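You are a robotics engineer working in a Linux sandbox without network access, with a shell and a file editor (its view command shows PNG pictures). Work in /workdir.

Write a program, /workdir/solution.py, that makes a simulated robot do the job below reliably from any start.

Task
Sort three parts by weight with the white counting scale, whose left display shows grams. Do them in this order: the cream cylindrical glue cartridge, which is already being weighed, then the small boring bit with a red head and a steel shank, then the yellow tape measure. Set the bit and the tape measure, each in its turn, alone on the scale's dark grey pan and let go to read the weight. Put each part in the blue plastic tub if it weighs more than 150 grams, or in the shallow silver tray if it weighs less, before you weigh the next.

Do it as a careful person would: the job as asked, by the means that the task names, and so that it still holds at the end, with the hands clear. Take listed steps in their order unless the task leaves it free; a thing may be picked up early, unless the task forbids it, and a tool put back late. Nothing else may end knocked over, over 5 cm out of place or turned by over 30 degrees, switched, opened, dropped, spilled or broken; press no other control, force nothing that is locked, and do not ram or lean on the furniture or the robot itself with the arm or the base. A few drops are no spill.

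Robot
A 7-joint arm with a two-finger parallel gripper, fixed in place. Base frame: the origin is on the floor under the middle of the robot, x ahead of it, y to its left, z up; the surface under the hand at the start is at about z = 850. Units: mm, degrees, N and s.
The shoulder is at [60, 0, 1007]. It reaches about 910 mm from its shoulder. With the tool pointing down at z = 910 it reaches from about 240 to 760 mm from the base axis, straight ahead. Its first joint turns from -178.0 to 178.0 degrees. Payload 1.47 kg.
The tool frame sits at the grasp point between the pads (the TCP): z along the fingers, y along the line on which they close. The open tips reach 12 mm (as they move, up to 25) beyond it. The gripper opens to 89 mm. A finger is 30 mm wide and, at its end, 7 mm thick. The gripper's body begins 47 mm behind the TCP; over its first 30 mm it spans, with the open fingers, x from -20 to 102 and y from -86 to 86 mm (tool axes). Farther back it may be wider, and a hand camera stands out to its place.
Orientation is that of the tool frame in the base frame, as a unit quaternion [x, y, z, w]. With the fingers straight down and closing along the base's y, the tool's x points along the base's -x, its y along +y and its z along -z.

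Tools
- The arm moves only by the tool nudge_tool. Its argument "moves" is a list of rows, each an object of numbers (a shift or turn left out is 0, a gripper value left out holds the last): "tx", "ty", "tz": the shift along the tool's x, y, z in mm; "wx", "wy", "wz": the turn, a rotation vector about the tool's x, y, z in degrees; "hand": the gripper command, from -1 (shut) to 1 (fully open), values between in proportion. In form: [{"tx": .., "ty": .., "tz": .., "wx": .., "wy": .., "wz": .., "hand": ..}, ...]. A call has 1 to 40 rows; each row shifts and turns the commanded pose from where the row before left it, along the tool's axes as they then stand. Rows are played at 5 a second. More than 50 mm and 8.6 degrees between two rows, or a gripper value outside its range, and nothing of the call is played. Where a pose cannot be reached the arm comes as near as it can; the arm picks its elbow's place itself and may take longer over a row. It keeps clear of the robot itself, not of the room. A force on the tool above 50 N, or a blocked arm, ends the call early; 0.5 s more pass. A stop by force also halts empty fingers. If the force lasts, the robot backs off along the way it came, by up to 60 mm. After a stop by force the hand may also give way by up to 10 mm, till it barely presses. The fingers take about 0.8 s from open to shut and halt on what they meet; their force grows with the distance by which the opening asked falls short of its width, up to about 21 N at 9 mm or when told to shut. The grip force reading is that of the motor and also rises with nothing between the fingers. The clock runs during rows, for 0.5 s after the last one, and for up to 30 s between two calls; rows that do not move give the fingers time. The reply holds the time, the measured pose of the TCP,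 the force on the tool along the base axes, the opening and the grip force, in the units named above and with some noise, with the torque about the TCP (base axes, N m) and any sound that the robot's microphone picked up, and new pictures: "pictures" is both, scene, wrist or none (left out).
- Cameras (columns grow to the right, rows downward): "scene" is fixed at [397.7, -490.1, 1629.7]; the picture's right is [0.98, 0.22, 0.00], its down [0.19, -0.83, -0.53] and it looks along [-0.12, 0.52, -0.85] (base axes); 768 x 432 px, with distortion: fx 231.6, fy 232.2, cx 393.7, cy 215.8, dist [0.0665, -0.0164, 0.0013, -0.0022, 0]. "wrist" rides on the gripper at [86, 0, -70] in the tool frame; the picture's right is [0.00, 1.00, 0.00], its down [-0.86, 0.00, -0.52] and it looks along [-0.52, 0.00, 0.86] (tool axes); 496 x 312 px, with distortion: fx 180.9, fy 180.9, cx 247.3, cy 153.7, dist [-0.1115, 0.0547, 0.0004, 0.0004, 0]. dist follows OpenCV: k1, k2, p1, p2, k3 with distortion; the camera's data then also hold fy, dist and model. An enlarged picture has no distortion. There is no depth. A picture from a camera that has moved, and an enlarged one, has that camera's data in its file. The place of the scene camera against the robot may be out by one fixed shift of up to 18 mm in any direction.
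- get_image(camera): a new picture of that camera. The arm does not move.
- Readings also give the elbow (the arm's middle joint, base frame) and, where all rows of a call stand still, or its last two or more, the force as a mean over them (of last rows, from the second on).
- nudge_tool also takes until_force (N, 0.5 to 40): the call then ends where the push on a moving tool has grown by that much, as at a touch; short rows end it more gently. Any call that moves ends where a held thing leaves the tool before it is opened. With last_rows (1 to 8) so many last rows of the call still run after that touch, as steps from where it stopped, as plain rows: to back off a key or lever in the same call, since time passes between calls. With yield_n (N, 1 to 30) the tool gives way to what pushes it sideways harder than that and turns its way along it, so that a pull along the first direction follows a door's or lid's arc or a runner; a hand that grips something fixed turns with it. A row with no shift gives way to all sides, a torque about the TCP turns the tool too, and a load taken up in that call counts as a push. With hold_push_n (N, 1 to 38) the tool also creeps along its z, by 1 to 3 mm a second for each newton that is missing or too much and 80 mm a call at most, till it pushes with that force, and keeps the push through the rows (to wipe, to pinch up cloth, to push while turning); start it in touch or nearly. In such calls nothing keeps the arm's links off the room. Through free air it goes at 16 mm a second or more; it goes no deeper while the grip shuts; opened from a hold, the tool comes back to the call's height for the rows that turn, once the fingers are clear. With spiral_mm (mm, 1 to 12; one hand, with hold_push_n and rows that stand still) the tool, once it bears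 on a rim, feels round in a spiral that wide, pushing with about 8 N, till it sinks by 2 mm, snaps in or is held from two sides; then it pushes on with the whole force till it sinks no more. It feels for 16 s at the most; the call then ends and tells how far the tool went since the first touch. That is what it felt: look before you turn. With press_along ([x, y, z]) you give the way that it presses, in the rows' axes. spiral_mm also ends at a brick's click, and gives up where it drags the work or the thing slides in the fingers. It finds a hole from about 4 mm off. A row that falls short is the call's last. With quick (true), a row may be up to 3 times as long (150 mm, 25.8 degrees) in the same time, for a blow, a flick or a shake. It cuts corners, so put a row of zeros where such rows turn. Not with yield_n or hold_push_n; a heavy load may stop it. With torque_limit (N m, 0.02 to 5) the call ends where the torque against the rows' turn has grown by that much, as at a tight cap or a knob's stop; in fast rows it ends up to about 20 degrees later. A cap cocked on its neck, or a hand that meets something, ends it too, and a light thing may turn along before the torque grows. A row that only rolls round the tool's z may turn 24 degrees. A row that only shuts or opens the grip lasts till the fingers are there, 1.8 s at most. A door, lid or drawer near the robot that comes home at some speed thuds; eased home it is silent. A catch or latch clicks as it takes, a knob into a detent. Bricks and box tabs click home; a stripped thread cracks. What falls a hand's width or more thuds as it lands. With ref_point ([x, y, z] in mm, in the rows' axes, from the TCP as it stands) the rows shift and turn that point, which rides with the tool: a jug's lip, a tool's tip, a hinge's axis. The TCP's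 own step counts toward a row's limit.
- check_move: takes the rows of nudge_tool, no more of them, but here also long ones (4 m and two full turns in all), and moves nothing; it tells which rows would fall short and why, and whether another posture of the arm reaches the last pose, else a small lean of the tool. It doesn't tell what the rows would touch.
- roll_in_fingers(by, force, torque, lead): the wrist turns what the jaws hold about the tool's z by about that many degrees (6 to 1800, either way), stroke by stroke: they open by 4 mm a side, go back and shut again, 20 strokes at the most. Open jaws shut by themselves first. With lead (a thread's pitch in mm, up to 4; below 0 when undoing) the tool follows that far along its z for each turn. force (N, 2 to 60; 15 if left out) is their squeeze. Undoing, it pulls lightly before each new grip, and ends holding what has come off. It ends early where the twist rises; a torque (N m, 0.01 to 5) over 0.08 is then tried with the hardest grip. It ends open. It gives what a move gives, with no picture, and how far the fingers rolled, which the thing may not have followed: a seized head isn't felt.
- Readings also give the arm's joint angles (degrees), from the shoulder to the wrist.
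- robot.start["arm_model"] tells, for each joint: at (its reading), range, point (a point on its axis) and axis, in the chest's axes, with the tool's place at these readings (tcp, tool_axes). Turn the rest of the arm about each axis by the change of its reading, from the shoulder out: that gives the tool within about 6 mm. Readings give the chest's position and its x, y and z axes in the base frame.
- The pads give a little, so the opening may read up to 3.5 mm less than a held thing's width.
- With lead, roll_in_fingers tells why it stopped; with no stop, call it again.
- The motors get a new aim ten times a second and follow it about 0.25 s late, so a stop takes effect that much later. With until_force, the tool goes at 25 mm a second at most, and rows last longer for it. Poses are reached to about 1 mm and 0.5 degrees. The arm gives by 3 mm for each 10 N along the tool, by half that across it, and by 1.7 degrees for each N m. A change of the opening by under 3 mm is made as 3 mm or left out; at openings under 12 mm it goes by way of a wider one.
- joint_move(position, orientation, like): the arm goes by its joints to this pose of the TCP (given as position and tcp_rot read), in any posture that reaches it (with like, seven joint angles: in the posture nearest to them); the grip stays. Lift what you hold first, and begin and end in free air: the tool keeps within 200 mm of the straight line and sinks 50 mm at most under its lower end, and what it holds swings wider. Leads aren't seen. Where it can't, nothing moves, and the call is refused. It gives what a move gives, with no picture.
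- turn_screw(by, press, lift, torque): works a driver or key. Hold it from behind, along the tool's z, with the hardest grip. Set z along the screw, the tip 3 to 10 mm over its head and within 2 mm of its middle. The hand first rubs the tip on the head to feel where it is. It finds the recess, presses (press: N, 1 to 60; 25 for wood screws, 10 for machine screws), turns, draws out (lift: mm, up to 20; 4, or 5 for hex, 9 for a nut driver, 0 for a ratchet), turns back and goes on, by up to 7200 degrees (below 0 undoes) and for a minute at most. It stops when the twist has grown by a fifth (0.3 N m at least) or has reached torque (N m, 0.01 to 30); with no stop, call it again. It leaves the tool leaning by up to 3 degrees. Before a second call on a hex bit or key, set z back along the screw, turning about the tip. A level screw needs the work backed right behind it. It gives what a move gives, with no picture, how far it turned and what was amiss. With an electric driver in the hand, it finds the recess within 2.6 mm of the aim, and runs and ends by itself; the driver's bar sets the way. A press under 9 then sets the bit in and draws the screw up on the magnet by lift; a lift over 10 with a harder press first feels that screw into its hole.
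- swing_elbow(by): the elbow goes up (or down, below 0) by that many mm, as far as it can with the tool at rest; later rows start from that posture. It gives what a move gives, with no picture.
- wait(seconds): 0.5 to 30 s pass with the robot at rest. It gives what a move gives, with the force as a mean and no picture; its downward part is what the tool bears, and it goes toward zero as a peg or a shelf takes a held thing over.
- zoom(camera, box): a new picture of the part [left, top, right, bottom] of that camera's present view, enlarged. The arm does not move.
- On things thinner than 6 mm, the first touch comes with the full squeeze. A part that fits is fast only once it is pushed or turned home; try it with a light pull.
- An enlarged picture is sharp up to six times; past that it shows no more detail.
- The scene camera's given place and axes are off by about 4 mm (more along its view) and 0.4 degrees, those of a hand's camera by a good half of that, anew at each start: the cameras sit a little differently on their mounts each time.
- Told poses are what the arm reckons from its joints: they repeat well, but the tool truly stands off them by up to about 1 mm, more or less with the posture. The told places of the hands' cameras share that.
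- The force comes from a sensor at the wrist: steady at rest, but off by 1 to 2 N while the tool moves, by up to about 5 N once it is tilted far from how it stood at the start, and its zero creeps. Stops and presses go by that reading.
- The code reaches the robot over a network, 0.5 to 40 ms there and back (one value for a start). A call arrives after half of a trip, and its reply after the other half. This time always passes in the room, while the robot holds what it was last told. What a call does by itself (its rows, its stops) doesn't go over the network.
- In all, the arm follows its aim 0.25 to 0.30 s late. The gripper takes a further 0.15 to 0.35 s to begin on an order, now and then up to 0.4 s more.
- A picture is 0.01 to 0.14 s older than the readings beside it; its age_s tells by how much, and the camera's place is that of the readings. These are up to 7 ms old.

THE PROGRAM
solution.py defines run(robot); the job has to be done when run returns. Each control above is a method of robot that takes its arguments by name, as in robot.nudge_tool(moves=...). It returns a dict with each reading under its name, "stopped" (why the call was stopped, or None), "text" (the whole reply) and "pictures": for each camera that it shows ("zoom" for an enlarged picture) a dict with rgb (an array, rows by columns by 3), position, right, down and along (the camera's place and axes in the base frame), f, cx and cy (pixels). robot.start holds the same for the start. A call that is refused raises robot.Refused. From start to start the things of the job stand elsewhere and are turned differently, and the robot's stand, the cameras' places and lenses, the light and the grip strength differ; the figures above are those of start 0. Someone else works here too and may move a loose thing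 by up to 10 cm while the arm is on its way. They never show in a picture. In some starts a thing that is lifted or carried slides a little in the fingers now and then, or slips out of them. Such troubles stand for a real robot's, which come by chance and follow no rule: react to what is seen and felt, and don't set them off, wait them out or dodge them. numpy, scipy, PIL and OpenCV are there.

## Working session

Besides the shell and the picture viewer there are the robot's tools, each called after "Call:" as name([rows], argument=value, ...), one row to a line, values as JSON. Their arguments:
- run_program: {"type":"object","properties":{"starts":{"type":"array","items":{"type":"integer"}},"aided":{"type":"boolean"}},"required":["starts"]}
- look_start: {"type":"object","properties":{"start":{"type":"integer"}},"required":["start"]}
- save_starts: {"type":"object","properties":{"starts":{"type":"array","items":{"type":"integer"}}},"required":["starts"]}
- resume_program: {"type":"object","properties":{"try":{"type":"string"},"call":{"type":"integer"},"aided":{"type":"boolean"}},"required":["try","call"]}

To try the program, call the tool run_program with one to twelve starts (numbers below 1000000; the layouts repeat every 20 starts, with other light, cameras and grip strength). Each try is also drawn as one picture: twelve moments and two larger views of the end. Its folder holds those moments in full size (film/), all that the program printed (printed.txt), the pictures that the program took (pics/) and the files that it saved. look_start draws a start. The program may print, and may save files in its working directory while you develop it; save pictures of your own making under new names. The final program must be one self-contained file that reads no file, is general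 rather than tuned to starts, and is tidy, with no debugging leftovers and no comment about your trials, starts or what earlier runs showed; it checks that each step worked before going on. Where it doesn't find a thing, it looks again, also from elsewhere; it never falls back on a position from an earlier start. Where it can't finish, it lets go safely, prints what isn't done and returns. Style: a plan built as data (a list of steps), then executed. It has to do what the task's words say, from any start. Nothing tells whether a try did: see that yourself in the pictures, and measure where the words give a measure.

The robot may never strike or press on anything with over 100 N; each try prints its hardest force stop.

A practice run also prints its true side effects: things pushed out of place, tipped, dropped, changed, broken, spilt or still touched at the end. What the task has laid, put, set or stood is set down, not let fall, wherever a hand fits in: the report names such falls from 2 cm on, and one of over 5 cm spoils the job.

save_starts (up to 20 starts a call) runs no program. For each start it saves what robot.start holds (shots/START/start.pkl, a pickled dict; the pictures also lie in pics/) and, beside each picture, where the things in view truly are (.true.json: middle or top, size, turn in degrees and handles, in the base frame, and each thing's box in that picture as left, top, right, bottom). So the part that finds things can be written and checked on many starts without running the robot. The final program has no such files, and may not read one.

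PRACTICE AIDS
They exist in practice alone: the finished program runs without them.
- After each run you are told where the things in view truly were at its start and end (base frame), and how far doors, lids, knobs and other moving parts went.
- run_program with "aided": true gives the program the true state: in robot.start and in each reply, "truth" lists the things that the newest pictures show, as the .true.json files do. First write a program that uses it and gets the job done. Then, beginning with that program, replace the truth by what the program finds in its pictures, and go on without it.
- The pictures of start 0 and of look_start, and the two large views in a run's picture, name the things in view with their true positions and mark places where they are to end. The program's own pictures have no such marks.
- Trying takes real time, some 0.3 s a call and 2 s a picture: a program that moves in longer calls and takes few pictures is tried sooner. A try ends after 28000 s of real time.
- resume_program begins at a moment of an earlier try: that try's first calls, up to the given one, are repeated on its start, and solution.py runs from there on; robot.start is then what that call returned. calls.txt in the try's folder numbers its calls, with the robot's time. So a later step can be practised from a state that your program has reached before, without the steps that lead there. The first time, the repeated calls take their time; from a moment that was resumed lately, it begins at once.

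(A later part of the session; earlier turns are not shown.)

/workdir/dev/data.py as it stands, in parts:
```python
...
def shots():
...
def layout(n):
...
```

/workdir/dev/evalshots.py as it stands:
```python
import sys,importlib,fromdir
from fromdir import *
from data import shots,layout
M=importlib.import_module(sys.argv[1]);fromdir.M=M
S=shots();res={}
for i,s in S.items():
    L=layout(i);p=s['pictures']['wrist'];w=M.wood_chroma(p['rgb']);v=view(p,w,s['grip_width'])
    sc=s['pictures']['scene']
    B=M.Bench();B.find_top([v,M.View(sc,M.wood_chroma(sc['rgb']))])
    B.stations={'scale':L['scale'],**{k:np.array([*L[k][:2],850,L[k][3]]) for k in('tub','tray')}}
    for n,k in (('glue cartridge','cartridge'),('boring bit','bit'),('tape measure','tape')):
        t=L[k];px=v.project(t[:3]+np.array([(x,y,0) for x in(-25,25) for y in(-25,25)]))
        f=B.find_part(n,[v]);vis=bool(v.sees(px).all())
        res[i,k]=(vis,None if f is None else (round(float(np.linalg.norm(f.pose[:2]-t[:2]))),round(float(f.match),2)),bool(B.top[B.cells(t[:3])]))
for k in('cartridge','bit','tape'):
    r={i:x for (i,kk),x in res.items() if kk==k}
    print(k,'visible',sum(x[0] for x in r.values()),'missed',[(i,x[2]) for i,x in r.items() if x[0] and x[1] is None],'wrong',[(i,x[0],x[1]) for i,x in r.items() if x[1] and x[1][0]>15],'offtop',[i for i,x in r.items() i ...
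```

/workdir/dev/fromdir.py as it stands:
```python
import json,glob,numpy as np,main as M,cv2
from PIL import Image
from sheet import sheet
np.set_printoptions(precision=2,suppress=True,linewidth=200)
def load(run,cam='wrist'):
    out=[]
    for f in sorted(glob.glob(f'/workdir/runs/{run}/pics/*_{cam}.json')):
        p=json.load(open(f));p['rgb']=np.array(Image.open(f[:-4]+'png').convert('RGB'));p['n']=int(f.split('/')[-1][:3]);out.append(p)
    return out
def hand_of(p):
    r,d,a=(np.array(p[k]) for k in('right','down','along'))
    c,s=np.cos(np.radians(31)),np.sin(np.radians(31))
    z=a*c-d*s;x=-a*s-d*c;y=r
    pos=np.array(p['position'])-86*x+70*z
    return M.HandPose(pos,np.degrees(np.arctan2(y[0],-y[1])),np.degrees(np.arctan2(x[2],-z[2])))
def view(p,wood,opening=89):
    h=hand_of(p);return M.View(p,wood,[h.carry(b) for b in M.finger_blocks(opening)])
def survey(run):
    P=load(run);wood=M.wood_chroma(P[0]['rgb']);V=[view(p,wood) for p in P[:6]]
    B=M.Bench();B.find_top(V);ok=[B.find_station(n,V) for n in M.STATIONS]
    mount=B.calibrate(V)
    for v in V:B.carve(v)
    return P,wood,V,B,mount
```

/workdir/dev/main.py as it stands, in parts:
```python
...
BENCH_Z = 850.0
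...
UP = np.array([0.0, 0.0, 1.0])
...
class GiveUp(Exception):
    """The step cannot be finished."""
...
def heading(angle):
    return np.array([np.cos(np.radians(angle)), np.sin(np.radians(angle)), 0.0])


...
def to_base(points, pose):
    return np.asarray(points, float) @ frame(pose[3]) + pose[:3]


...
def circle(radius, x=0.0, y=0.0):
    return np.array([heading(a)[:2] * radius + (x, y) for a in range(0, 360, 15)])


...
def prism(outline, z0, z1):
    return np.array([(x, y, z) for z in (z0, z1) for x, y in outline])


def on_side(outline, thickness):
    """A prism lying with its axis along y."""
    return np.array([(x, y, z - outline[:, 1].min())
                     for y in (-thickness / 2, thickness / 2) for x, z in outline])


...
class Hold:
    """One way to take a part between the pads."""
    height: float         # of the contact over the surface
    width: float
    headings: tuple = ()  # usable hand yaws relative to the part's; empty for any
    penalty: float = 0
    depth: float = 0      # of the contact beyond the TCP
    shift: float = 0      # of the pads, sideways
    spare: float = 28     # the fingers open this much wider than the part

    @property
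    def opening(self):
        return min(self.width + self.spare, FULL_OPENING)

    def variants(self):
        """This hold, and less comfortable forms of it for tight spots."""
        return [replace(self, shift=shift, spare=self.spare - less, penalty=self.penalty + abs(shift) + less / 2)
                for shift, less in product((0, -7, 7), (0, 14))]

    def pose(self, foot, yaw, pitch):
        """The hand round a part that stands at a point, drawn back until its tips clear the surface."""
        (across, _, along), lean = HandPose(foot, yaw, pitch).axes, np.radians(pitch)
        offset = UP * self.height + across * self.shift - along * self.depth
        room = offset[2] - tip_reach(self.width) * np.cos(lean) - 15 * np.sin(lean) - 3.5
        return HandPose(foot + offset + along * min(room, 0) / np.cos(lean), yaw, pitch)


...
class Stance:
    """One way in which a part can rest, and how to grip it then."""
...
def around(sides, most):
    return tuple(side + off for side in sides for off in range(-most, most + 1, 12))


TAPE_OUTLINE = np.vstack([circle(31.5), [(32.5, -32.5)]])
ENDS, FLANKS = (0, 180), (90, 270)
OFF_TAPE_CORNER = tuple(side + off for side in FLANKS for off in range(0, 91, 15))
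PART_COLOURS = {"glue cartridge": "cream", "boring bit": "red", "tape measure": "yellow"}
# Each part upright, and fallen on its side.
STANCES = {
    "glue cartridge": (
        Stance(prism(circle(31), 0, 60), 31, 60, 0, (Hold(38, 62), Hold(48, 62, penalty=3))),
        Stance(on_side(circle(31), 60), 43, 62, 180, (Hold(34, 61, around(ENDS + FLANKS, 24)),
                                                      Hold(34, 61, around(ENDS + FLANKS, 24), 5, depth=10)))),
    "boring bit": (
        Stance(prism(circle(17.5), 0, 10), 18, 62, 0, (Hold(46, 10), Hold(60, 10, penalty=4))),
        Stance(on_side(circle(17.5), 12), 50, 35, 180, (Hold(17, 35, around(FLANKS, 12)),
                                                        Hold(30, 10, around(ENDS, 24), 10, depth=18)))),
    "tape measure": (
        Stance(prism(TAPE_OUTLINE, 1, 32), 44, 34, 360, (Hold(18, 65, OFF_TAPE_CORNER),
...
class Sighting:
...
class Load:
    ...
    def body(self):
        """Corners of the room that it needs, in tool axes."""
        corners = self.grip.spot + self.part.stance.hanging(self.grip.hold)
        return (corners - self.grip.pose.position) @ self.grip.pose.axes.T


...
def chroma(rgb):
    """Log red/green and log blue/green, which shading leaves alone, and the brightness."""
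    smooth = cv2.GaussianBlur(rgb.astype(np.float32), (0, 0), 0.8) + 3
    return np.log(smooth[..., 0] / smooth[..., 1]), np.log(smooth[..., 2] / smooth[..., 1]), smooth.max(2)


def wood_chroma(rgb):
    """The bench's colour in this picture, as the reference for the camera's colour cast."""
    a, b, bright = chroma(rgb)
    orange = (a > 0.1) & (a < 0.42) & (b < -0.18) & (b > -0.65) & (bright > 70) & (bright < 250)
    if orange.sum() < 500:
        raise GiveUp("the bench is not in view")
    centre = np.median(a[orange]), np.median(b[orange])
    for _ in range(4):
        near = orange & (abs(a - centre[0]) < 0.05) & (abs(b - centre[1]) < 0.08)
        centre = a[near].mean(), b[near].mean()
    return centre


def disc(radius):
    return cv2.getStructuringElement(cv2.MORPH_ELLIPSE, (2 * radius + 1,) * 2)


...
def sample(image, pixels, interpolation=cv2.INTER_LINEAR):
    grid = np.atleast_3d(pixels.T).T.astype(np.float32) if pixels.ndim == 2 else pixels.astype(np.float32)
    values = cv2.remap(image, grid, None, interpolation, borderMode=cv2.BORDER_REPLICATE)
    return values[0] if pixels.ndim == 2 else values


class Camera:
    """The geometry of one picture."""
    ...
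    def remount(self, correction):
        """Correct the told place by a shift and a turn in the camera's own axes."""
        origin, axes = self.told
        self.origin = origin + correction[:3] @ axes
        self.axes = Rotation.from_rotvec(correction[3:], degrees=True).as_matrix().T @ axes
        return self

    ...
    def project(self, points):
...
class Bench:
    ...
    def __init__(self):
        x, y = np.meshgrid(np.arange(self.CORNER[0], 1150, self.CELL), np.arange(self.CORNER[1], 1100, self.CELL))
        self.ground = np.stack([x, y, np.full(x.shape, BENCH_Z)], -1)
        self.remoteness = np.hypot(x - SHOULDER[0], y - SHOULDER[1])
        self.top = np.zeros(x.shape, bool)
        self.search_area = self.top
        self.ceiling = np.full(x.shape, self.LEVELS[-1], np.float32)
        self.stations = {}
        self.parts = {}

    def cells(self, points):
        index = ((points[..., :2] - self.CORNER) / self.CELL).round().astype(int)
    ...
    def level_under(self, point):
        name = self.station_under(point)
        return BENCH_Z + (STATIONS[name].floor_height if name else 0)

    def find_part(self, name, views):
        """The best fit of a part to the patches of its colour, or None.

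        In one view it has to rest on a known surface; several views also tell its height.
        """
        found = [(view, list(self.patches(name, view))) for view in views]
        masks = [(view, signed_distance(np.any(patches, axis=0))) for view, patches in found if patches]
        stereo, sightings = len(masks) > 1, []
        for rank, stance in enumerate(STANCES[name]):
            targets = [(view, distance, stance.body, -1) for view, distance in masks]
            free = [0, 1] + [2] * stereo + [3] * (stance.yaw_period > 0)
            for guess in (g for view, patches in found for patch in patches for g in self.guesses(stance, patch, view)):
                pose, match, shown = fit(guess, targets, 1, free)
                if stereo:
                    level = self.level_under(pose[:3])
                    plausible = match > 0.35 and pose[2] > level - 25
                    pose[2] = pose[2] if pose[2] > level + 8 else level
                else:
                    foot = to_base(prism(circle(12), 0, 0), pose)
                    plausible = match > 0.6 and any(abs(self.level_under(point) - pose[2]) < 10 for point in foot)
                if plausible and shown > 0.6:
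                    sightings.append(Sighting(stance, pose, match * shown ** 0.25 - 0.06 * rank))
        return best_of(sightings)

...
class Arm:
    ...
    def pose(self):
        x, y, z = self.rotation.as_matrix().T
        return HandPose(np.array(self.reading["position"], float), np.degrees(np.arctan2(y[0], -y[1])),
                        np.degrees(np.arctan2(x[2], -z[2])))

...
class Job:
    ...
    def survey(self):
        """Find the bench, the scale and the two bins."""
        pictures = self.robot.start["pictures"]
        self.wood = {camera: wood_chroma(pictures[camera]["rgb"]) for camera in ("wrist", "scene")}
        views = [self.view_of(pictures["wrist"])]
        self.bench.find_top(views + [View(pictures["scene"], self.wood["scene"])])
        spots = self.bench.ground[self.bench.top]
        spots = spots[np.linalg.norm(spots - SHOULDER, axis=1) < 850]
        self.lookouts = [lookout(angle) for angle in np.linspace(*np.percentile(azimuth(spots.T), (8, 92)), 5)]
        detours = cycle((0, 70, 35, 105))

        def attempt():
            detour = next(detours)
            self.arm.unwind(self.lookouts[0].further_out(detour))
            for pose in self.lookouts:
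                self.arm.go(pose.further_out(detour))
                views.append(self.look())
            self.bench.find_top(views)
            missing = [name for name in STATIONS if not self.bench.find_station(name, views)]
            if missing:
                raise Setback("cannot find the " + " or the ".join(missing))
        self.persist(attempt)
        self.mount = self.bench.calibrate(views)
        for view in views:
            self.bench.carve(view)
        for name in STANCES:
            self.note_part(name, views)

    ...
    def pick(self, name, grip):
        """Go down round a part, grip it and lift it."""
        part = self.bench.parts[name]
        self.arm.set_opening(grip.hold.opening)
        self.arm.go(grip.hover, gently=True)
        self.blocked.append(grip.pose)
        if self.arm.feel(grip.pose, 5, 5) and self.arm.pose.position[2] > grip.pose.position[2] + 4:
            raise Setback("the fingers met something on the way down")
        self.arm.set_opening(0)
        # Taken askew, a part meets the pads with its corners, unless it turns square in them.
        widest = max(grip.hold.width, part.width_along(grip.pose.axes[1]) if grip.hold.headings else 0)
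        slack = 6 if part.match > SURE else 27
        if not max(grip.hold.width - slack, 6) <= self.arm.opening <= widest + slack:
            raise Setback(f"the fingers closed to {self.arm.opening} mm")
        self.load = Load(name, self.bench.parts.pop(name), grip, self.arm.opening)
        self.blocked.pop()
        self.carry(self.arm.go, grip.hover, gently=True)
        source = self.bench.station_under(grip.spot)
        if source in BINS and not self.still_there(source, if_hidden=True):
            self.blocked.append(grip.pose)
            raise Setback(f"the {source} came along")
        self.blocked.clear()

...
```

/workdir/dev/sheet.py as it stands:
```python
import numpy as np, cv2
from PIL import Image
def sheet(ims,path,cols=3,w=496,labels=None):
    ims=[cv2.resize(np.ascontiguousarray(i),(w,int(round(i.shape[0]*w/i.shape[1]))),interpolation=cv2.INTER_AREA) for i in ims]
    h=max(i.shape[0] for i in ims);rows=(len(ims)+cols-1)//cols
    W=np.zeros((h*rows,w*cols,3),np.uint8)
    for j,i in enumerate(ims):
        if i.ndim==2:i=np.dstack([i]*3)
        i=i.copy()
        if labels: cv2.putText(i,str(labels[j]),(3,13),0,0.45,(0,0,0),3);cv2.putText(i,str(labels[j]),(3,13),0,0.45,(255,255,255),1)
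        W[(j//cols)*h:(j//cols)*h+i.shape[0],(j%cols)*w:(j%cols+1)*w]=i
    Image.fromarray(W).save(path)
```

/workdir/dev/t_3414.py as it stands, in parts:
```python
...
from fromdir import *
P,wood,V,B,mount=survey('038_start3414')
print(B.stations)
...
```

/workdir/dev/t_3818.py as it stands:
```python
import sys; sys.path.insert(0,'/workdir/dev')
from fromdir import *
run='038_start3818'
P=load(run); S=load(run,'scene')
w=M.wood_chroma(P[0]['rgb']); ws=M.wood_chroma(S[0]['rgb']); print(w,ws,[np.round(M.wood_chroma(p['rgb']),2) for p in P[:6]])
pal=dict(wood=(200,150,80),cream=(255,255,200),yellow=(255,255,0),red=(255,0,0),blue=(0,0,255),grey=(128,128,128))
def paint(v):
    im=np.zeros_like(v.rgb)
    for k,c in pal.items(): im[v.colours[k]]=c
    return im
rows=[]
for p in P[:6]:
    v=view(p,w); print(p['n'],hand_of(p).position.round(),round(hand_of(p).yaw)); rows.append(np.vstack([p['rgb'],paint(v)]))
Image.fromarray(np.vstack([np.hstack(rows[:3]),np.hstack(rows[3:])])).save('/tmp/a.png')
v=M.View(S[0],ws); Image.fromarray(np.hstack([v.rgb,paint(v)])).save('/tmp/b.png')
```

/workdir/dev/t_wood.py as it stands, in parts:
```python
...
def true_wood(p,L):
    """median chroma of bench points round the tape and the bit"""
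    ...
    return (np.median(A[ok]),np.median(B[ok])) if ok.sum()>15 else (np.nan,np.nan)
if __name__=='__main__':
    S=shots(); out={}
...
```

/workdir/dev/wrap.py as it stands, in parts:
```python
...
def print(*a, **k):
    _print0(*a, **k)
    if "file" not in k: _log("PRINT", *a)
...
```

```bash
cd /workdir/dev; cat > t_wood2.py <<'EOF'
import sys; sys.path.insert(0,'/workdir/dev')
from t_wood import *
def wood2(picture):
    camera=M.Camera(picture)
    x,y=np.meshgrid(np.arange(350,850,6.),np.arange(-700,700,6.))
    pixels=camera.project(np.stack([x,y,np.full(x.shape,850.)],-1)).reshape(-1,2).round().astype(int)
    pixels=pixels[((pixels>=0)&(pixels<camera.shape[::-1])).all(1)]
    a,b,bright=(ch[pixels[:,1],pixels[:,0]] for ch in M.chroma(camera.rgb))
    orange=(a>0)&(a<0.6)&(b<-0.1)&(b>-0.8)&(bright>70)&(bright<250)
    if orange.sum()<300: return np.nan,np.nan
    a,b=a[orange],b[orange]
    strong=(a-b)>np.percentile(a-b,Q)
    centre=np.median(a[strong]),np.median(b[strong])
    for _ in range(6):
        near=(abs(a-centre[0])<0.05)&(abs(b-centre[1])<0.08)
        centre=a[near].mean(),b[near].mean()
    return centre
S=shots()
for Q in (0,50,70):
  for cam in('wrist','scene'):
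    for ga,gb,g in((0,0,1),(.12,-.14,1),(-.1,.12,1),(.1,.1,1),(-.1,-.1,1),(.12,-.14,1.2),(.12,-.14,.7)):
        R=[]
        for i,s in S.items():
            p=dict(s['pictures'][cam]); 
            t=true_wood(p,layout(i))
            p['rgb']=np.clip(p['rgb']*g*np.exp(np.array([ga,0,gb])-max(ga,0)/2),0,255).astype(np.uint8)
            R.append((i,t[0]+ga,t[1]+gb,*wood2(p)))
        R=np.array(R); d=R[:,3:]-R[:,1:3]
        print(Q,cam,ga,gb,g,' diff a',np.nanpercentile(d[:,0],(0,5,50,95,100)),'b',np.nanpercentile(d[:,1],(0,5,50,95,100)),'nan',np.isnan(d[:,0]).sum(),R[np.nan_to_num(abs(d).max(1))>0.09][:8,0])
EOF
time python t_wood2.py
```

```text
0 wrist 0 0 1  diff a [-0.21 -0.    0.    0.01  0.02] b [-0.05 -0.03  0.    0.02  0.3 ] nan 0 [1053. 1093.]
0 wrist 0.12 -0.14 1  diff a [-0.21 -0.17  0.    0.01  0.02] b [-0.04 -0.02  0.01  0.24  0.35] nan 0 [  13.  431. 1013. 1020. 1033. 1053. 1073. 1080.]
0 wrist -0.1 0.12 1  diff a [-0.01 -0.01  0.    0.01  0.02] b [-0.05 -0.04 -0.01  0.01  0.02] nan 0 []
0 wrist 0.1 0.1 1  diff a [-0.01 -0.    0.    0.01  0.02] b [-0.05 -0.03 -0.01  0.01  0.02] nan 0 []
0 wrist -0.1 -0.1 1  diff a [-0.01 -0.01  0.    0.01  0.02] b [-0.05 -0.03 -0.    0.02  0.03] nan 0 []
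0 wrist 0.12 -0.14 1.2  diff a [-0.23 -0.22  0.    0.02  0.03] b [-0.05 -0.03  0.    0.36  0.38] nan 0 [   5.   10.   11.   13.   17.  431. 1008. 1013.]
0 wrist 0.12 -0.14 0.7  diff a [-0.21 -0.06 -0.    0.01  0.02] b [-0.04 -0.02  0.01  0.04  0.31] nan 0 [  13. 1013. 1033. 1053. 1073. 1093. 1113. 5013.]
0 scene 0 0 1  diff a [-0.14 -0.    0.    0.02  0.04] b [-0.08 -0.04 -0.    0.01  0.25] nan 0 [1113.]
0 scene 0.12 -0.14 1  diff a [-0.19 -0.15  0.    0.01  0.03] b [-0.05 -0.02  0.    0.24  0.31] nan 0 [  13.   17. 1008. 1013. 1017. 1033. 1037. 1053.]
0 scene -0.1 0.12 1  diff a [-0.01 -0.    0.    0.02  0.04] b [-0.09 -0.05 -0.01  0.01  0.01] nan 0 []
0 scene 0.1 0.1 1  diff a [-0.01 -0.    0.    0.02  0.04] b [-0.08 -0.04 -0.01  0.01  0.01] nan 0 []
0 scene -0.1 -0.1 1  diff a [-0.01 -0.    0.    0.02  0.04] b [-0.08 -0.04 -0.    0.01  0.02] nan 0 []
0 scene 0.12 -0.14 1.2  diff a [-0.24 -0.22  0.    0.02  0.03] b [-0.06 -0.02  0.01  0.34  0.38] nan 0 [ 0.  2.  3.  4.  8. 11. 13. 16.]
0 scene 0.12 -0.14 0.7  diff a [-0.19 -0.01  0.    0.01  0.02] b [-0.04 -0.02  0.01  0.02  0.27] nan 0 [  13. 1008. 1013. 1033. 1053. 1073. 1077. 1113.]
50 wrist 0 0 1  diff a [-0.01 -0.    0.    0.01  0.02] b [-0.05 -0.03  0.    0.02  0.03] nan 0 []
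50 wrist 0.12 -0.14 1  diff a [-0.01 -0.    0.    0.01  0.02] b [-0.05 -0.03  0.    0.02  0.03] nan 0 []
50 wrist -0.1 0.12 1  diff a [-0.01 -0.01  0.    0.01  0.02] b [-0.05 -0.04 -0.01  0.01  0.02] nan 0 []
50 wrist 0.1 0.1 1  diff a [-0.01 -0.    0.    0.01  0.02] b [-0.05 -0.03 -0.01  0.01  0.02] nan 0 []
50 wrist -0.1 -0.1 1  diff a [-0.01 -0.01  0.    0.01  0.02] b [-0.05 -0.03 -0.    0.02  0.03] nan 0 []
50 wrist 0.12 -0.14 1.2  diff a [-0.2  -0.01  0.01  0.02  0.03] b [-0.05 -0.03 -0.    0.03  0.29] nan 0 [  13.  431. 1088. 1101. 1112. 1113. 5013.]
50 wrist 0.12 -0.14 0.7  diff a [-0.02 -0.01 -0.    0.01  0.02] b [-0.04 -0.02  0.01  0.03  0.04] nan 0 []
50 scene 0 0 1  diff a [-0.01 -0.    0.    0.02  0.04] b [-0.08 -0.04 -0.    0.01  0.02] nan 0 []
50 scene 0.12 -0.14 1  diff a [-0.01 -0.    0.    0.02  0.04] b [-0.08 -0.03 -0.    0.02  0.02] nan 0 []
50 scene -0.1 0.12 1  diff a [-0.01 -0.    0.    0.02  0.04] b [-0.09 -0.05 -0.01  0.01  0.01] nan 0 []
50 scene 0.1 0.1 1  diff a [-0.01 -0.    0.    0.02  0.04] b [-0.08 -0.04 -0.01  0.01  0.01] nan 0 []
50 scene -0.1 -0.1 1  diff a [-0.01 -0.    0.    0.02  0.04] b [-0.08 -0.04 -0.    0.01  0.02] nan 0 []
50 scene 0.12 -0.14 1.2  diff a [-0.17 -0.    0.01  0.02  0.04] b [-0.07 -0.04 -0.01  0.02  0.25] nan 0 [1073. 1086. 1096. 1113. 5006.]
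50 scene 0.12 -0.14 0.7  diff a [-0.01 -0.01  0.    0.02  0.04] b [-0.07 -0.03  0.01  0.02  0.02] nan 0 []
70 wrist 0 0 1  diff a [-0.01 -0.    0.    0.01  0.02] b [-0.05 -0.03  0.    0.02  0.03] nan 0 []
70 wrist 0.12 -0.14 1  diff a [-0.01 -0.    0.    0.01  0.02] b [-0.05 -0.03  0.    0.02  0.03] nan 0 []
70 wrist -0.1 0.12 1  diff a [-0.01 -0.01  0.    0.01  0.02] b [-0.05 -0.04 -0.01  0.01  0.02] nan 0 []
70 wrist 0.1 0.1 1  diff a [-0.01 -0.    0.    0.01  0.02] b [-0.05 -0.03 -0.01  0.01  0.02] nan 0 []
70 wrist -0.1 -0.1 1  diff a [-0.01 -0.01  0.    0.01  0.02] b [-0.05 -0.03 -0.    0.02  0.03] nan 0 []
70 wrist 0.12 -0.14 1.2  diff a [-0.2  -0.    0.01  0.02  0.03] b [-0.05 -0.03 -0.    0.02  0.29] nan 0 [  13. 5013.]
70 wrist 0.12 -0.14 0.7  diff a [-0.02 -0.01 -0.    0.01  0.02] b [-0.04 -0.02  0.01  0.03  0.04] nan 0 []
70 scene 0 0 1  diff a [-0.01 -0.    0.    0.02  0.04] b [-0.08 -0.04 -0.    0.01  0.02] nan 0 []
70 scene 0.12 -0.14 1  diff a [-0.01 -0.    0.    0.02  0.04] b [-0.08 -0.03 -0.    0.02  0.02] nan 0 []
70 scene -0.1 0.12 1  diff a [-0.01 -0.    0.    0.02  0.04] b [-0.09 -0.05 -0.01  0.01  0.01] nan 0 []
70 scene 0.1 0.1 1  diff a [-0.01 -0.    0.    0.02  0.04] b [-0.08 -0.04 -0.01  0.01  0.01] nan 0 []
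70 scene -0.1 -0.1 1  diff a [-0.01 -0.    0.    0.02  0.04] b [-0.08 -0.04 -0.    0.01  0.02] nan 0 []
70 scene 0.12 -0.14 1.2  diff a [-0.01  0.    0.01  0.03  0.05] b [-0.09 -0.04 -0.01  0.01  0.03] nan 0 []
70 scene 0.12 -0.14 0.7  diff a [-0.01 -0.01  0.    0.02  0.04] b [-0.07 -0.03  0.01  0.02  0.02] nan 0 []
real	4m2.039s
user	3m44.657s
sys	0m16.639s
```

```bash
cd /workdir/dev; python - <<'EOF'
s=open('main.py').read()
old=s[s.index('def wood_chroma(rgb):'):s.index('def disc(radius):')]
new='''def wood_chroma(picture):
    """The bench's colour in a picture, as the reference for the camera's colour cast."""
    camera = Camera(picture)
    ahead = np.array([(x, y, BENCH_Z) for x in range(350, 850, 6) for y in range(-700, 700, 6)])
    pixels = camera.project(ahead).round().astype(int)
    columns, rows = pixels[((pixels >= 0) & (pixels < camera.shape[::-1])).all(1)].T
    a, b, bright = (channel[rows, columns] for channel in chroma(camera.rgb))
    orange = (a > 0) & (a < 0.6) & (b < -0.1) & (b > -0.8) & (bright > 70) & (bright < 250)
    if orange.sum() < 300:
        raise GiveUp("the bench is not in view")
    # In warm light grey things look orange too, but the wood more so.
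    a, b = a[orange], b[orange]
    near = a - b >= np.percentile(a - b, 75)
    centre = np.median(a[near]), np.median(b[near])
    for _ in range(6):
        near = (abs(a - centre[0]) < 0.05) & (abs(b - centre[1]) < 0.08)
        centre = a[near].mean(), b[near].mean()
    return centre


'''
s=s.replace(old,new).replace('wood_chroma(pictures[camera]["rgb"])','wood_chroma(pictures[camera])')
open('main.py','w').write(s)
EOF
grep -l "wood_chroma" *.py; sed -i "s/wood_chroma(P\[0\]\['rgb'\])/wood_chroma(P[0])/" fromdir.py; sed -i "s/wood_chroma(p\['rgb'\])/wood_chroma(p)/; s/wood_chroma(sc\['rgb'\])/wood_chroma(sc)/" evalshots.py t_3818.py; sed -i "s/wood_chroma(P\[0\]\['rgb'\])/wood_chroma(P[0])/; s/wood_chroma(S\[0\]\['rgb'\])/wood_chroma(S[0])/" t_3818.py
cat >> t_3818.py <<'EOF'
P,wood,V,B,mount=survey(run); print(B.stations,mount)
for n in M.STANCES:
    for v in V:
        s=B.find_part(n,[v]); print(n, s and (M.STANCES[n].index(s.stance),s.pose.round(),round(s.match,2)))
EOF
python t_3818.py; python evalshots.py main
```

```text
evalshots.py
fromdir.py
light.py
main.py
main_v1.py
main_v2.py
main_v3.py
main_v4.py
main_v5.py
main_v6.py
main_v7.py
main_v8.py
t_3818.py
t_cal.py
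t_cal2.py
t_dbg.py
t_dbg2.py
t_per.py
t_st.py
t_wood.py
(np.float32(0.38185588), np.float32(-0.4752571)) (np.float32(0.24548559), np.float32(-0.3846914)) [array([ 0.38, -0.48], dtype=float32), array([ 0.37, -0.45], dtype=float32), array([ 0.38, -0.46], dtype=float32), array([ 0.38, -0.45], dtype=float32), array([ 0.37, -0.45], dtype=float32), array([ 0.37, -0.46], dtype=float32)]
0 [ 274.  238. 1228.] -180
4 [ 410. -305. 1190.] -41
6 [ 505. -133. 1189.] -17
8 [ 521.   62. 1189.] 7
11 [ 454.  248. 1189.] 32
13 [ 317.  387. 1190.] 56
{'scale': array([649.27, 103.25, 850.  ,   0.26]), 'tub': array([ 672.46, -177.1 ,  850.  ,    0.11]), 'tray': array([ 650.51, -543.01,  850.  ,   75.32])} [-0.24  0.25 -1.96  0.16  0.19 -0.08]
glue cartridge (0, array([740., 191., 936.,   0.]), np.float64(0.8))
glue cartridge None
glue cartridge (0, array([739., 195., 936.,   0.]), np.float64(0.74))
glue cartridge (0, array([740., 195., 936.,   0.]), np.float64(0.87))
glue cartridge (0, array([740., 194., 936.,   0.]), np.float64(0.89))
glue cartridge (1, array([723., 204., 936., -19.]), np.float64(0.53))
boring bit (0, array([421., 501., 850.,   0.]), np.float64(0.93))
boring bit None
boring bit None
boring bit (0, array([422., 505., 850.,   0.]), np.float64(0.85))
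boring bit (0, array([422., 505., 850.,   0.]), np.float64(0.94))
boring bit (0, array([420., 503., 850.,   0.]), np.float64(0.89))
tape measure (0, array([ 418., -213.,  850.,   82.]), np.float64(0.94))
tape measure (0, array([ 421., -210.,  850.,   83.]), np.float64(0.96))
tape measure (0, array([ 420., -210.,  850.,   85.]), np.float64(0.88))
tape measure None
tape measure None
tape measure None
cartridge visible 80 missed [(1008, False), (1050, False), (1107, False), (1108, False), (5016, True)] wrong [(8, False, (129, 0.75)), (13, False, (115, 0.58)), (1104, False, (181, 0.59)), (5011, False, (147, 0.65))] offtop [1008, 1050, 1107, 1108]
bit visible 126 missed [(16, True), (1016, True), (1036, True), (1056, True), (1057, True), (1084, True), (1097, True), (5004, True), (5016, True)] wrong [(1003, False, (933, 0.76)), (1077, False, (882, 0.65)), (1104, True, (816, 0.68)), (1113, False, (828, 0.71))] offtop [1050]
tape visible 156 missed [] wrong [] offtop []
```

View /tmp/a.png

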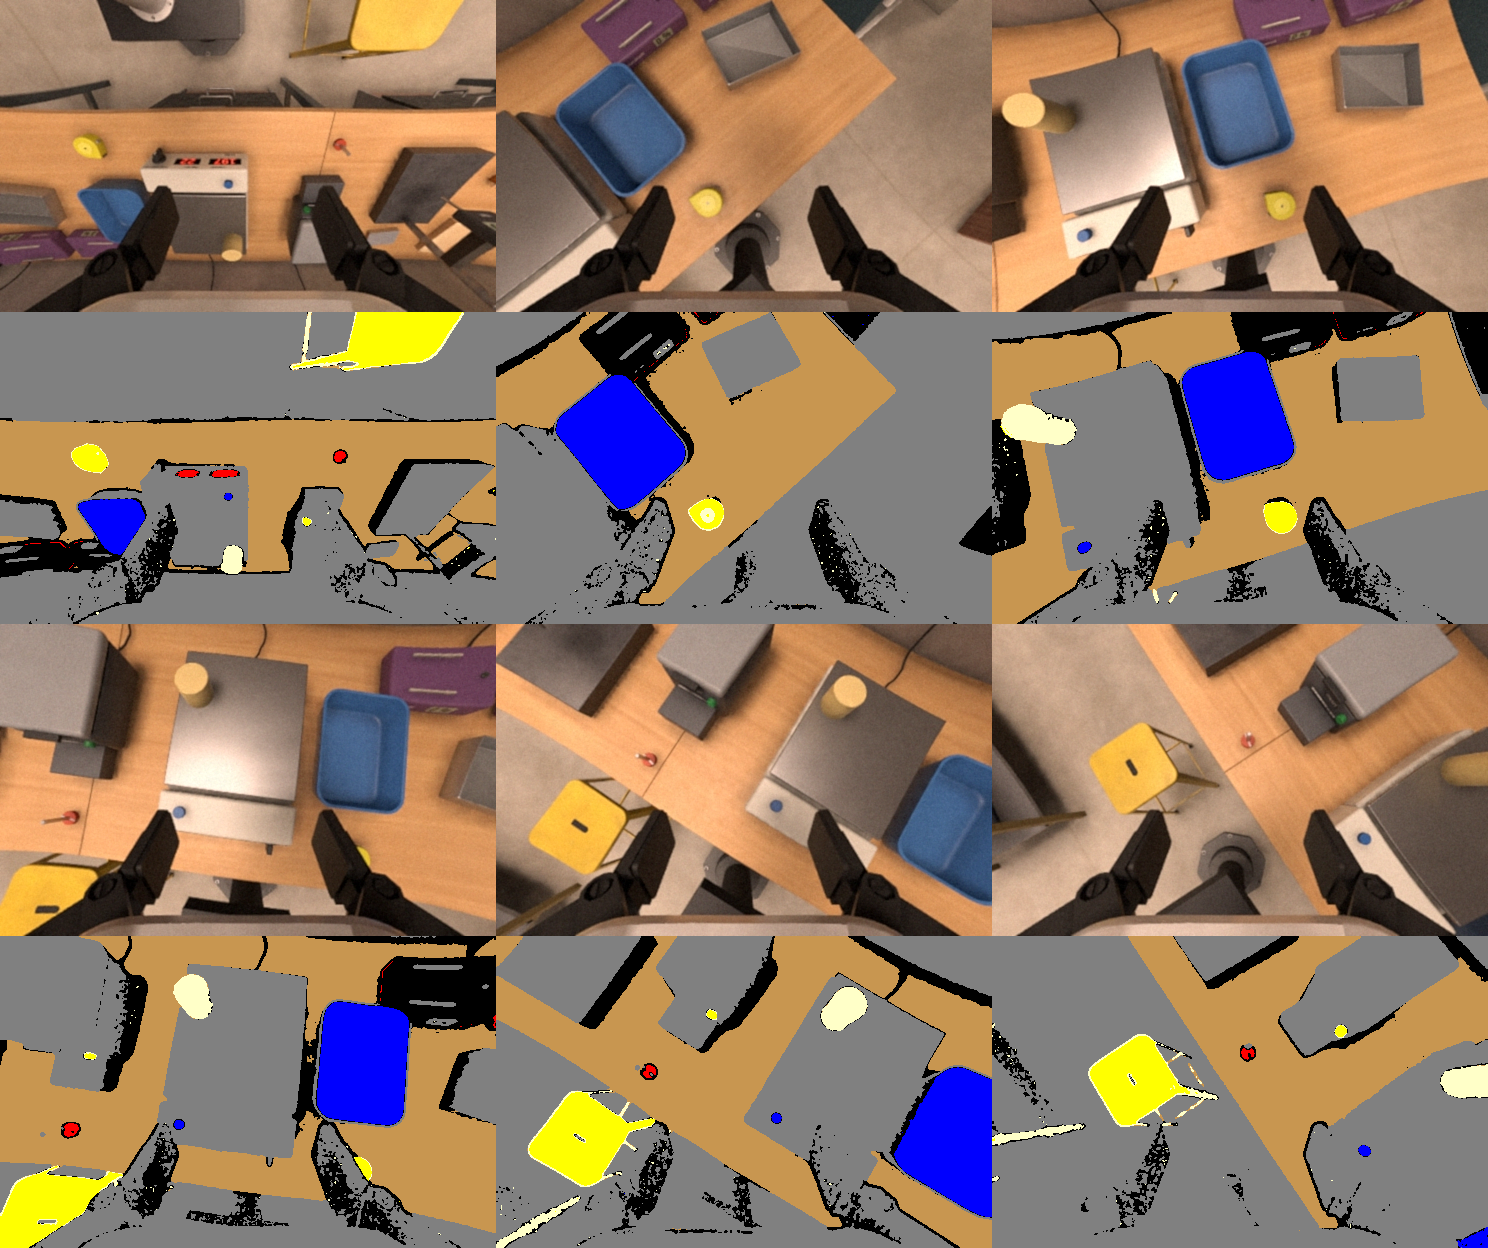

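```bash
cd /workdir/dev; cp main.py main_v9a.py; python - <<'EOF'
s=open('main.py').read()
def rep(a,b,n=1):
    global s
    assert s.count(a)==n,(a,s.count(a))
    s=s.replace(a,b)
rep('''    shift: float = 0      # of the pads, sideways
''','''    lead: float = 0       # of the contact from the part's foot, along the hand's heading
    shift: float = 0      # of the pads, sideways
''')
rep('''offset = UP * self.height + across * self.shift - along * self.depth''',
    '''offset = UP * self.height + heading(yaw) * self.lead + across * self.shift - along * self.depth''')
rep('''TAPE_OUTLINE = np.vstack([circle(31.5), [(32.5, -32.5)]])
ENDS, FLANKS = (0, 180), (90, 270)
''','''def tilted_bit(tilt):
    """The boring bit with its shank tilted toward its y; it is taken across the head, else by a raised shank."""
    turn = Rotation.from_euler("x", -tilt, degrees=True)
    head, (_, out, up) = turn.apply(prism(circle(17.5), -5, 5)), turn.apply(UP)
    middle = -head[:, 2].min()
    holds = [Hold(middle, 35, around(FLANKS, 12)), Hold(middle + 2, 35, around(FLANKS, 12), 8, depth=18)]
    if up > 0:
        holds += [Hold(middle + 44 * up, 10, (side,), 10 + depth / 3, depth, lead=sign * 44 * out)
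                  for side, sign in zip(FLANKS, (1, -1)) for depth in (0, 15)]
    else:
        holds += [Hold(30, 10, around(ENDS, 24), 10, depth=18)]
    return Stance(head + UP * middle, 57 * out, middle + max(57 * up, middle), 360, tuple(holds))


TAPE_OUTLINE = np.vstack([circle(31.5), [(32.5, -32.5)]])
ENDS, FLANKS = (0, 180), (90, 270)
''')
rep('''        Stance(on_side(circle(17.5), 12), 50, 35, 180, (Hold(17, 35, around(FLANKS, 12)),
                                                        Hold(30, 10, around(ENDS, 24), 10, depth=18)))),
''','''        *map(tilted_bit, (103, 65, 45, 25))),
''')
rep('''# Each part upright, and fallen on its side.''','''# Each part upright, then fallen on its side, then propped up on something.''')
rep('''        In one view it has to rest on a known surface; several views also tell its height.''',
    '''        In one view it has to rest flat on a known surface; several views also tell its height and tilt.''')
rep('''        for rank, stance in enumerate(STANCES[name]):
            targets''','''        for rank, stance in enumerate(STANCES[name] if stereo else STANCES[name][:2]):
            targets''')
rep('''match * shown ** 0.25 - 0.06 * rank))''','''match * shown ** 0.25 - 0.06 * (rank > 0)))''')
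open('main.py','w').write(s)
EOF
cat > t_tilt.py <<'EOF'
import sys,time; sys.path.insert(0,'/workdir/dev')
from fromdir import *
P,wood,V,B,mount=survey('038_start3414')
D={p['n']:view(p,wood).remount(mount) for p in P}
N='boring bit'
def show(ns):
    t=time.process_time(); out=[]
    full=M.STANCES[N]
    s=B.find_part(N,[D[n] for n in ns]); dt=time.process_time()-t
    if len(ns)>1:
        for st in full:
            M.STANCES[N]=(full[0],st) if st is not full[0] else (st,)
            keep=M.best_of
            M.best_of=lambda ss:keep([x for x in ss if x.stance is st])
            r=B.find_part(N,[D[n] for n in ns]); M.best_of=keep
            out.append(r and round(float(r.match),2))
        M.STANCES[N]=full
    print(ns,s and (full.index(s.stance),s.pose.round(),round(float(s.match),2)),out,f'{dt:.1f}s')
for n in (100,103,105,108,110,113,115,117,120,135,137,139,142,144,148,150,152,176,185,187,189,203,205,207,209): show([n])
for ns in([100,103],[100,103,105],[100,103,105,108],[113,115,117,120],[137,139,142,144],[234,236],[255,257],[234,236,232,288],[255,257,284,286],[261,263,259,339],[331,333,364,389],[409,411,435,459]): show(ns)
EOF
python t_tilt.py
```

```text
[100] (1, array([467., 478., 850.,  28.]), 0.85) [] 0.1s
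[103] (1, array([467., 478., 850.,  27.]), 0.86) [] 0.1s
[105] (1, array([469., 477., 850.,  27.]), 0.85) [] 0.1s
[108] (1, array([466., 479., 850.,  30.]), 0.8) [] 0.1s
[110] (1, array([467., 479., 850.,  27.]), 0.86) [] 0.1s
[113] (1, array([467., 477., 850.,  28.]), 0.84) [] 0.1s
[115] (1, array([467., 478., 850.,  27.]), 0.87) [] 0.1s
[117] (1, array([469., 476., 850.,  29.]), 0.88) [] 0.1s
[120] (1, array([466., 479., 850.,  30.]), 0.81) [] 0.1s
[135] (1, array([476., 472., 850., 219.]), 0.92) [] 0.1s
[137] (1, array([476., 471., 850.,  35.]), 0.86) [] 0.1s
[139] (1, array([476., 471., 850.,  36.]), 0.86) [] 0.1s
[142] (1, array([478., 470., 850.,  32.]), 0.89) [] 0.1s
[144] (1, array([476., 472., 850.,  35.]), 0.88) [] 0.1s
[148] (0, array([471., 481., 850.,   0.]), 0.93) [] 0.1s
[150] (1, array([478., 469., 850.,  30.]), 0.9) [] 0.1s
[152] (1, array([477., 473., 850.,  33.]), 0.84) [] 0.1s
[176] (1, array([644.,  99., 936., 273.]), 0.89) [] 0.1s
[185] (1, array([644.,  98., 936., 274.]), 0.86) [] 0.1s
[187] (1, array([644.,  99., 936., 274.]), 0.87) [] 0.1s
[189] (0, array([634.,  99., 936.,   0.]), 0.86) [] 0.1s
[203] (1, array([641.,  -1., 936.,  58.]), 0.87) [] 0.1s
[205] (1, array([641.,  -2., 936.,  61.]), 0.83) [] 0.1s
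[207] (1, array([642.,  -0., 936.,  66.]), 0.9) [] 0.1s
[209] (1, array([642.,  -0., 936.,  62.]), 0.89) [] 0.1s
[100, 103] (2, array([467., 478., 850., 208.]), 0.88) [0.46, 0.85, 0.88, 0.54, 0.4] 1.1s
[100, 103, 105] (2, array([468., 478., 850., 208.]), 0.88) [0.55, 0.84, 0.88, 0.56, 0.53] 2.4s
[100, 103, 105, 108] (2, array([468., 478., 850., 205.]), 0.84) [0.49, 0.81, 0.84, 0.53, 0.47] 4.7s
[113, 115, 117, 120] (2, array([468., 478., 850., 205.]), 0.86) [0.52, 0.83, 0.86, 0.55, 0.49] 3.7s
[137, 139, 142, 144] (1, array([477., 471., 850.,  35.]), 0.86) [0.51, 0.86, 0.82, 0.54, 0.48] 4.1s
[234, 236] (3, array([678., -55., 901.,  -4.]), 0.86) [0.86, 0.55, 0.74, 0.86, 0.81] 1.6s
[255, 257] (3, array([678., -55., 901.,  -8.]), 0.89) [0.87, 0.56, 0.72, 0.89, 0.82] 1.2s
[234, 236, 232, 288] (0, array([679., -56., 913.,   0.]), 0.73) [0.73, 0.52, 0.66, 0.73, 0.68] 5.1s
[255, 257, 284, 286] (3, array([678., -55., 901., 347.]), 0.69) [0.64, 0.52, 0.57, 0.69, 0.68] 5.6s
[261, 263, 259, 339] (3, array([678., -55., 903., 356.]), 0.79) [0.78, 0.47, 0.64, 0.79, 0.74] 6.7s
[331, 333, 364, 389] (3, array([678., -55., 905., 359.]), 0.73) [0.67, 0.56, 0.64, 0.73, 0.64] 6.5s
[409, 411, 435, 459] (3, array([677., -56., 905.,  -2.]), 0.71) [0.68, 0.68, 0.66, 0.71, 0.7] 5.3s
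```

```bash
cd /workdir/dev; cat > t_shank.py <<'EOF'
import sys,time; sys.path.insert(0,'/workdir/dev')
from fromdir import *
N='boring bit'
tilts,yaws=np.array([(t,y) for t in range(0,161,4) for y in np.linspace(0,360,max(int(90*np.sin(np.radians(t))),1),endpoint=False)]).T
DIRS=np.stack([-np.sin(np.radians(tilts))*np.sin(np.radians(yaws)),np.sin(np.radians(tilts))*np.cos(np.radians(yaws)),np.cos(np.radians(tilts))],1)
def ridge(view,centre):
    im=cv2.GaussianBlur(np.log(view.rgb.astype(np.float32)+10),(0,0),0.8)
    axis=centre+DIRS[:,None]*np.linspace(22,52,7)[:,None]
    side=np.cross(DIRS,centre-view.origin); side/=np.linalg.norm(side,axis=1,keepdims=True)
    at=lambda off:M.sample(im,view.project(axis+off*side[:,None]))
    core=(at(-2.5)+at(0)+at(2.5))/3
    l,r=at(-8),at(8)
    c=np.minimum(np.linalg.norm(core-l,axis=2),np.linalg.norm(core-r,axis=2))
    return np.tanh(c/0.4).mean(1)
def edges(view,centre):
    im=cv2.GaussianBlur(np.log(view.rgb.astype(np.float32)+10),(0,0),0.8)
    axis=centre+DIRS[:,None]*np.linspace(22,52,7)[:,None]
    side=np.cross(DIRS,centre-view.origin); side/=np.linalg.norm(side,axis=1,keepdims=True)
    at=lambda off:M.sample(im,view.project(axis+off*side[:,None]))
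    l=np.linalg.norm(at(-7.5)-at(-2.5),axis=2); r=np.linalg.norm(at(7.5)-at(2.5),axis=2)
    return np.tanh(np.minimum(l,r)/0.3).mean(1)
def centre_of(s): return M.to_base(s.stance.body.mean(0),s.pose)
def show(B,views,tag):
    s=B.find_part(N,views)
    if s is None: print(tag,None); return
    c=centre_of(s); out=[]
    for f in(ridge,edges):
        sc=np.mean([f(v,c) for v in views],0); k=sc.argmax(); far=sc[DIRS@DIRS[k]<np.cos(np.radians(25))].max()
        out.append(f'{f.__name__} tilt {tilts[k]:.0f} yaw {yaws[k]:.0f} score {sc[k]:.2f} next {far:.2f}')
    print(tag,M.STANCES[N].index(s.stance),s.pose.round(),round(float(s.match),2),c.round(),' | '.join(out))
if __name__=='__main__':
    P,wood,V,B,mount=survey('038_start3414')
    D={p['n']:view(p,wood).remount(mount) for p in P}
    for ns in([100],[100,103],[100,103,105,108],[113,115,117,120],[137,139,142,144],[185],[189],[205,209],[205,207],[234,236],[255,257],[234,236,232],[234,236,232,288],[255,257,284,286],[261,263,259,339],[331,333,364,389],[409,411,435,459]): show(B,[D[n] for n in ns],ns)
EOF
python t_shank.py
```

```text
[100] 1 [467. 478. 850.  28.] 0.85 [467. 478. 868.] ridge tilt 12 yaw 100 score 0.93 next 0.78 | edges tilt 12 yaw 100 score 0.93 next 0.92
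[100, 103] 2 [467. 478. 850. 208.] 0.88 [467. 478. 868.] ridge tilt 20 yaw 120 score 0.87 next 0.73 | edges tilt 104 yaw 25 score 0.90 next 0.84
[100, 103, 105, 108] 2 [468. 478. 850. 205.] 0.84 [468. 478. 868.] ridge tilt 156 yaw 350 score 0.74 next 0.67 | edges tilt 116 yaw 22 score 0.81 next 0.70
[113, 115, 117, 120] 2 [468. 478. 850. 205.] 0.86 [468. 478. 868.] ridge tilt 4 yaw 120 score 0.69 next 0.66 | edges tilt 108 yaw 25 score 0.87 next 0.72
[137, 139, 142, 144] 1 [477. 471. 850.  35.] 0.86 [477. 471. 868.] ridge tilt 124 yaw 97 score 0.73 next 0.72 | edges tilt 104 yaw 33 score 0.88 next 0.69
[185] 1 [644.  98. 936. 274.] 0.86 [644.  98. 954.] ridge tilt 12 yaw 180 score 0.99 next 0.94 | edges tilt 28 yaw 94 score 0.99 next 0.99
[189] 0 [634.  99. 936.   0.] 0.86 [634.  99. 941.] ridge tilt 100 yaw 94 score 0.94 next 0.80 | edges tilt 100 yaw 94 score 0.97 next 0.83
[205, 209] 1 [643.  -0. 936.  60.] 0.87 [643.  -0. 954.] ridge tilt 16 yaw 135 score 0.96 next 0.85 | edges tilt 16 yaw 120 score 0.96 next 0.92
[205, 207] 1 [642.  -1. 936.  59.] 0.81 [642.  -1. 954.] ridge tilt 100 yaw 61 score 0.88 next 0.78 | edges tilt 100 yaw 61 score 0.97 next 0.80
[234, 236] 3 [678. -55. 901.  -4.] 0.86 [678. -55. 917.] ridge tilt 40 yaw 265 score 0.93 next 0.93 | edges tilt 40 yaw 354 score 0.97 next 0.94
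[255, 257] 3 [678. -55. 901.  -8.] 0.89 [678. -55. 917.] ridge tilt 56 yaw 92 score 0.97 next 0.97 | edges tilt 40 yaw 265 score 0.97 next 0.97
[234, 236, 232] 0 [678. -56. 913.   0.] 0.79 [678. -56. 918.] ridge tilt 44 yaw 354 score 0.89 next 0.87 | edges tilt 44 yaw 354 score 0.94 next 0.86
[234, 236, 232, 288] 0 [679. -56. 913.   0.] 0.73 [679. -56. 918.] ridge tilt 12 yaw 0 score 0.89 next 0.87 | edges tilt 44 yaw 354 score 0.90 next 0.82
[255, 257, 284, 286] 3 [678. -55. 901. 347.] 0.69 [678. -55. 917.] ridge tilt 88 yaw 89 score 0.94 next 0.90 | edges tilt 88 yaw 89 score 0.92 next 0.91
[261, 263, 259, 339] 3 [678. -55. 903. 356.] 0.79 [678. -55. 919.] ridge tilt 40 yaw 354 score 0.91 next 0.87 | edges tilt 40 yaw 354 score 0.95 next 0.87
[331, 333, 364, 389] 3 [678. -55. 905. 359.] 0.73 [678. -55. 921.] ridge tilt 12 yaw 0 score 0.93 next 0.87 | edges tilt 40 yaw 354 score 0.94 next 0.92
[409, 411, 435, 459] 3 [677. -56. 905.  -2.] 0.71 [677. -56. 920.] ridge tilt 32 yaw 0 score 0.88 next 0.83 | edges tilt 20 yaw 348 score 0.81 next 0.75
```

```bash
cd /workdir/dev; python - <<'EOF'
s=open('main.py').read()
def rep(a,b,n=1):
    global s
    assert s.count(a)==n,(a,s.count(a))
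    s=s.replace(a,b)
rep('(103, 65, 45, 25)','(106, 65, 45, 25)')
rep('''        self.stations = {}
        self.parts = {}
''','''        self.stations = {}
        self.parts = {}
        self.doubted = []     # sightings that a grip did not bear out
''')
rep('''                if stereo:
                    level = self.level_under(pose[:3])
                    plausible = match > 0.35 and pose[2] > level - 25
                    pose[2] = pose[2] if pose[2] > level + 8 else level
                else:
''','''                unusual = rank > 0
                if stereo:
                    level = self.level_under(pose[:3])
                    plausible = match > 0.35 and pose[2] > level - 25
                    pose[2] = pose[2] if pose[2] > level + 8 else level
                    unusual |= pose[2] > level
                else:
''')
rep('''                    sightings.append(Sighting(stance, pose, match * shown ** 0.25 - 0.06 * (rank > 0)))
''','''                    sighting = Sighting(stance, pose, match * shown ** 0.25)
                    sighting.match -= 0.06 * unusual + 0.1 * sum(map(sighting.agrees, self.doubted))
                    sightings.append(sighting)
''')
rep('''        self.blocked.append(grip.pose)
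        if self.arm.feel''','''        self.blocked.append(grip.pose)
        self.bench.doubted.append(part)
        if self.arm.feel''')
rep('''        self.blocked.pop()
''','''        self.blocked.pop()
        self.bench.doubted.clear()
''')
open('main.py','w').write(s)
EOF
python t_tilt.py | tail -32; grep -n "" ../runs/038_start3414/calls.txt | sed -n '188,204p'
```

```text
[113] (1, array([467., 477., 850.,  27.]), 0.89) [] 0.1s
[115] (1, array([467., 477., 850.,  27.]), 0.9) [] 0.1s
[117] (1, array([469., 476., 850.,  28.]), 0.9) [] 0.1s
[120] (1, array([466., 478., 850.,  26.]), 0.8) [] 0.1s
[135] (1, array([476., 472., 850., 219.]), 0.91) [] 0.1s
[137] (1, array([476., 471., 850.,  35.]), 0.9) [] 0.1s
[139] (1, array([476., 471., 850.,  35.]), 0.9) [] 0.1s
[142] (1, array([478., 470., 850.,  32.]), 0.92) [] 0.1s
[144] (1, array([476., 472., 850.,  32.]), 0.82) [] 0.1s
[148] (0, array([471., 481., 850.,   0.]), 0.93) [] 0.1s
[150] (1, array([478., 469., 850.,  30.]), 0.9) [] 0.1s
[152] (1, array([477., 473., 850.,  34.]), 0.88) [] 0.1s
[176] (1, array([645.,  99., 936.,  92.]), 0.89) [] 0.1s
[185] (1, array([645.,  99., 936.,  93.]), 0.88) [] 0.1s
[187] (1, array([646.,  99., 936.,  93.]), 0.9) [] 0.1s
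[189] (0, array([634.,  99., 936.,   0.]), 0.86) [] 0.1s
[203] (1, array([641.,  -1., 936.,  58.]), 0.89) [] 0.2s
[205] (1, array([641.,  -2., 936.,  60.]), 0.87) [] 0.2s
[207] (1, array([642.,  -0., 936.,  66.]), 0.89) [] 0.1s
[209] (1, array([642.,  -0., 936.,  62.]), 0.92) [] 0.2s
[100, 103] (1, array([467., 478., 850.,  28.]), 0.89) [0.46, 0.89, 0.88, 0.54, 0.4] 1.0s
[100, 103, 105] (1, array([468., 478., 850.,  28.]), 0.88) [0.55, 0.88, 0.88, 0.56, 0.53] 2.8s
[100, 103, 105, 108] (2, array([468., 478., 850., 205.]), 0.84) [0.49, 0.81, 0.84, 0.53, 0.47] 4.0s
[113, 115, 117, 120] (2, array([468., 478., 850., 205.]), 0.86) [0.52, 0.83, 0.86, 0.55, 0.49] 4.6s
[137, 139, 142, 144] (1, array([477., 471., 850.,  36.]), 0.84) [0.51, 0.84, 0.82, 0.54, 0.48] 4.3s
[234, 236] (3, array([678., -55., 901.,  -4.]), 0.86) [0.8, 0.6, 0.74, 0.86, 0.81] 1.5s
[255, 257] (3, array([678., -55., 901.,  -8.]), 0.89) [0.81, 0.59, 0.72, 0.89, 0.82] 1.5s
[234, 236, 232, 288] (3, array([679., -55., 902.,  -3.]), 0.73) [0.67, 0.56, 0.66, 0.73, 0.68] 6.5s
[255, 257, 284, 286] (3, array([678., -55., 901., 347.]), 0.69) [0.58, 0.53, 0.57, 0.69, 0.68] 5.9s
[261, 263, 259, 339] (3, array([678., -55., 903., 356.]), 0.79) [0.72, 0.52, 0.64, 0.79, 0.74] 5.8s
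[331, 333, 364, 389] (3, array([678., -55., 905., 359.]), 0.73) [0.61, 0.57, 0.64, 0.73, 0.64] 5.7s
[409, 411, 435, 459] (3, array([677., -56., 905.,  -2.]), 0.71) [0.62, 0.68, 0.66, 0.71, 0.7] 5.0s
188:188 352.6 s get_image
189:189 354.9 s nudge_tool
190:190 354.9 s get_image
191:191 356.8 s nudge_tool
192:192 356.8 s get_image
193:193 363.6 s nudge_tool
194:194 363.6 s get_image
195:195 367.8 s nudge_tool
196:196 367.8 s get_image
197:197 369.9 s nudge_tool
198:198 370.0 s get_image
199:199 374.2 s nudge_tool
200:200 376.0 s nudge_tool
201:201 377.6 s nudge_tool
202:202 380.0 s nudge_tool
203:203 381.5 s nudge_tool
204:204 382.9 s nudge_tool
```

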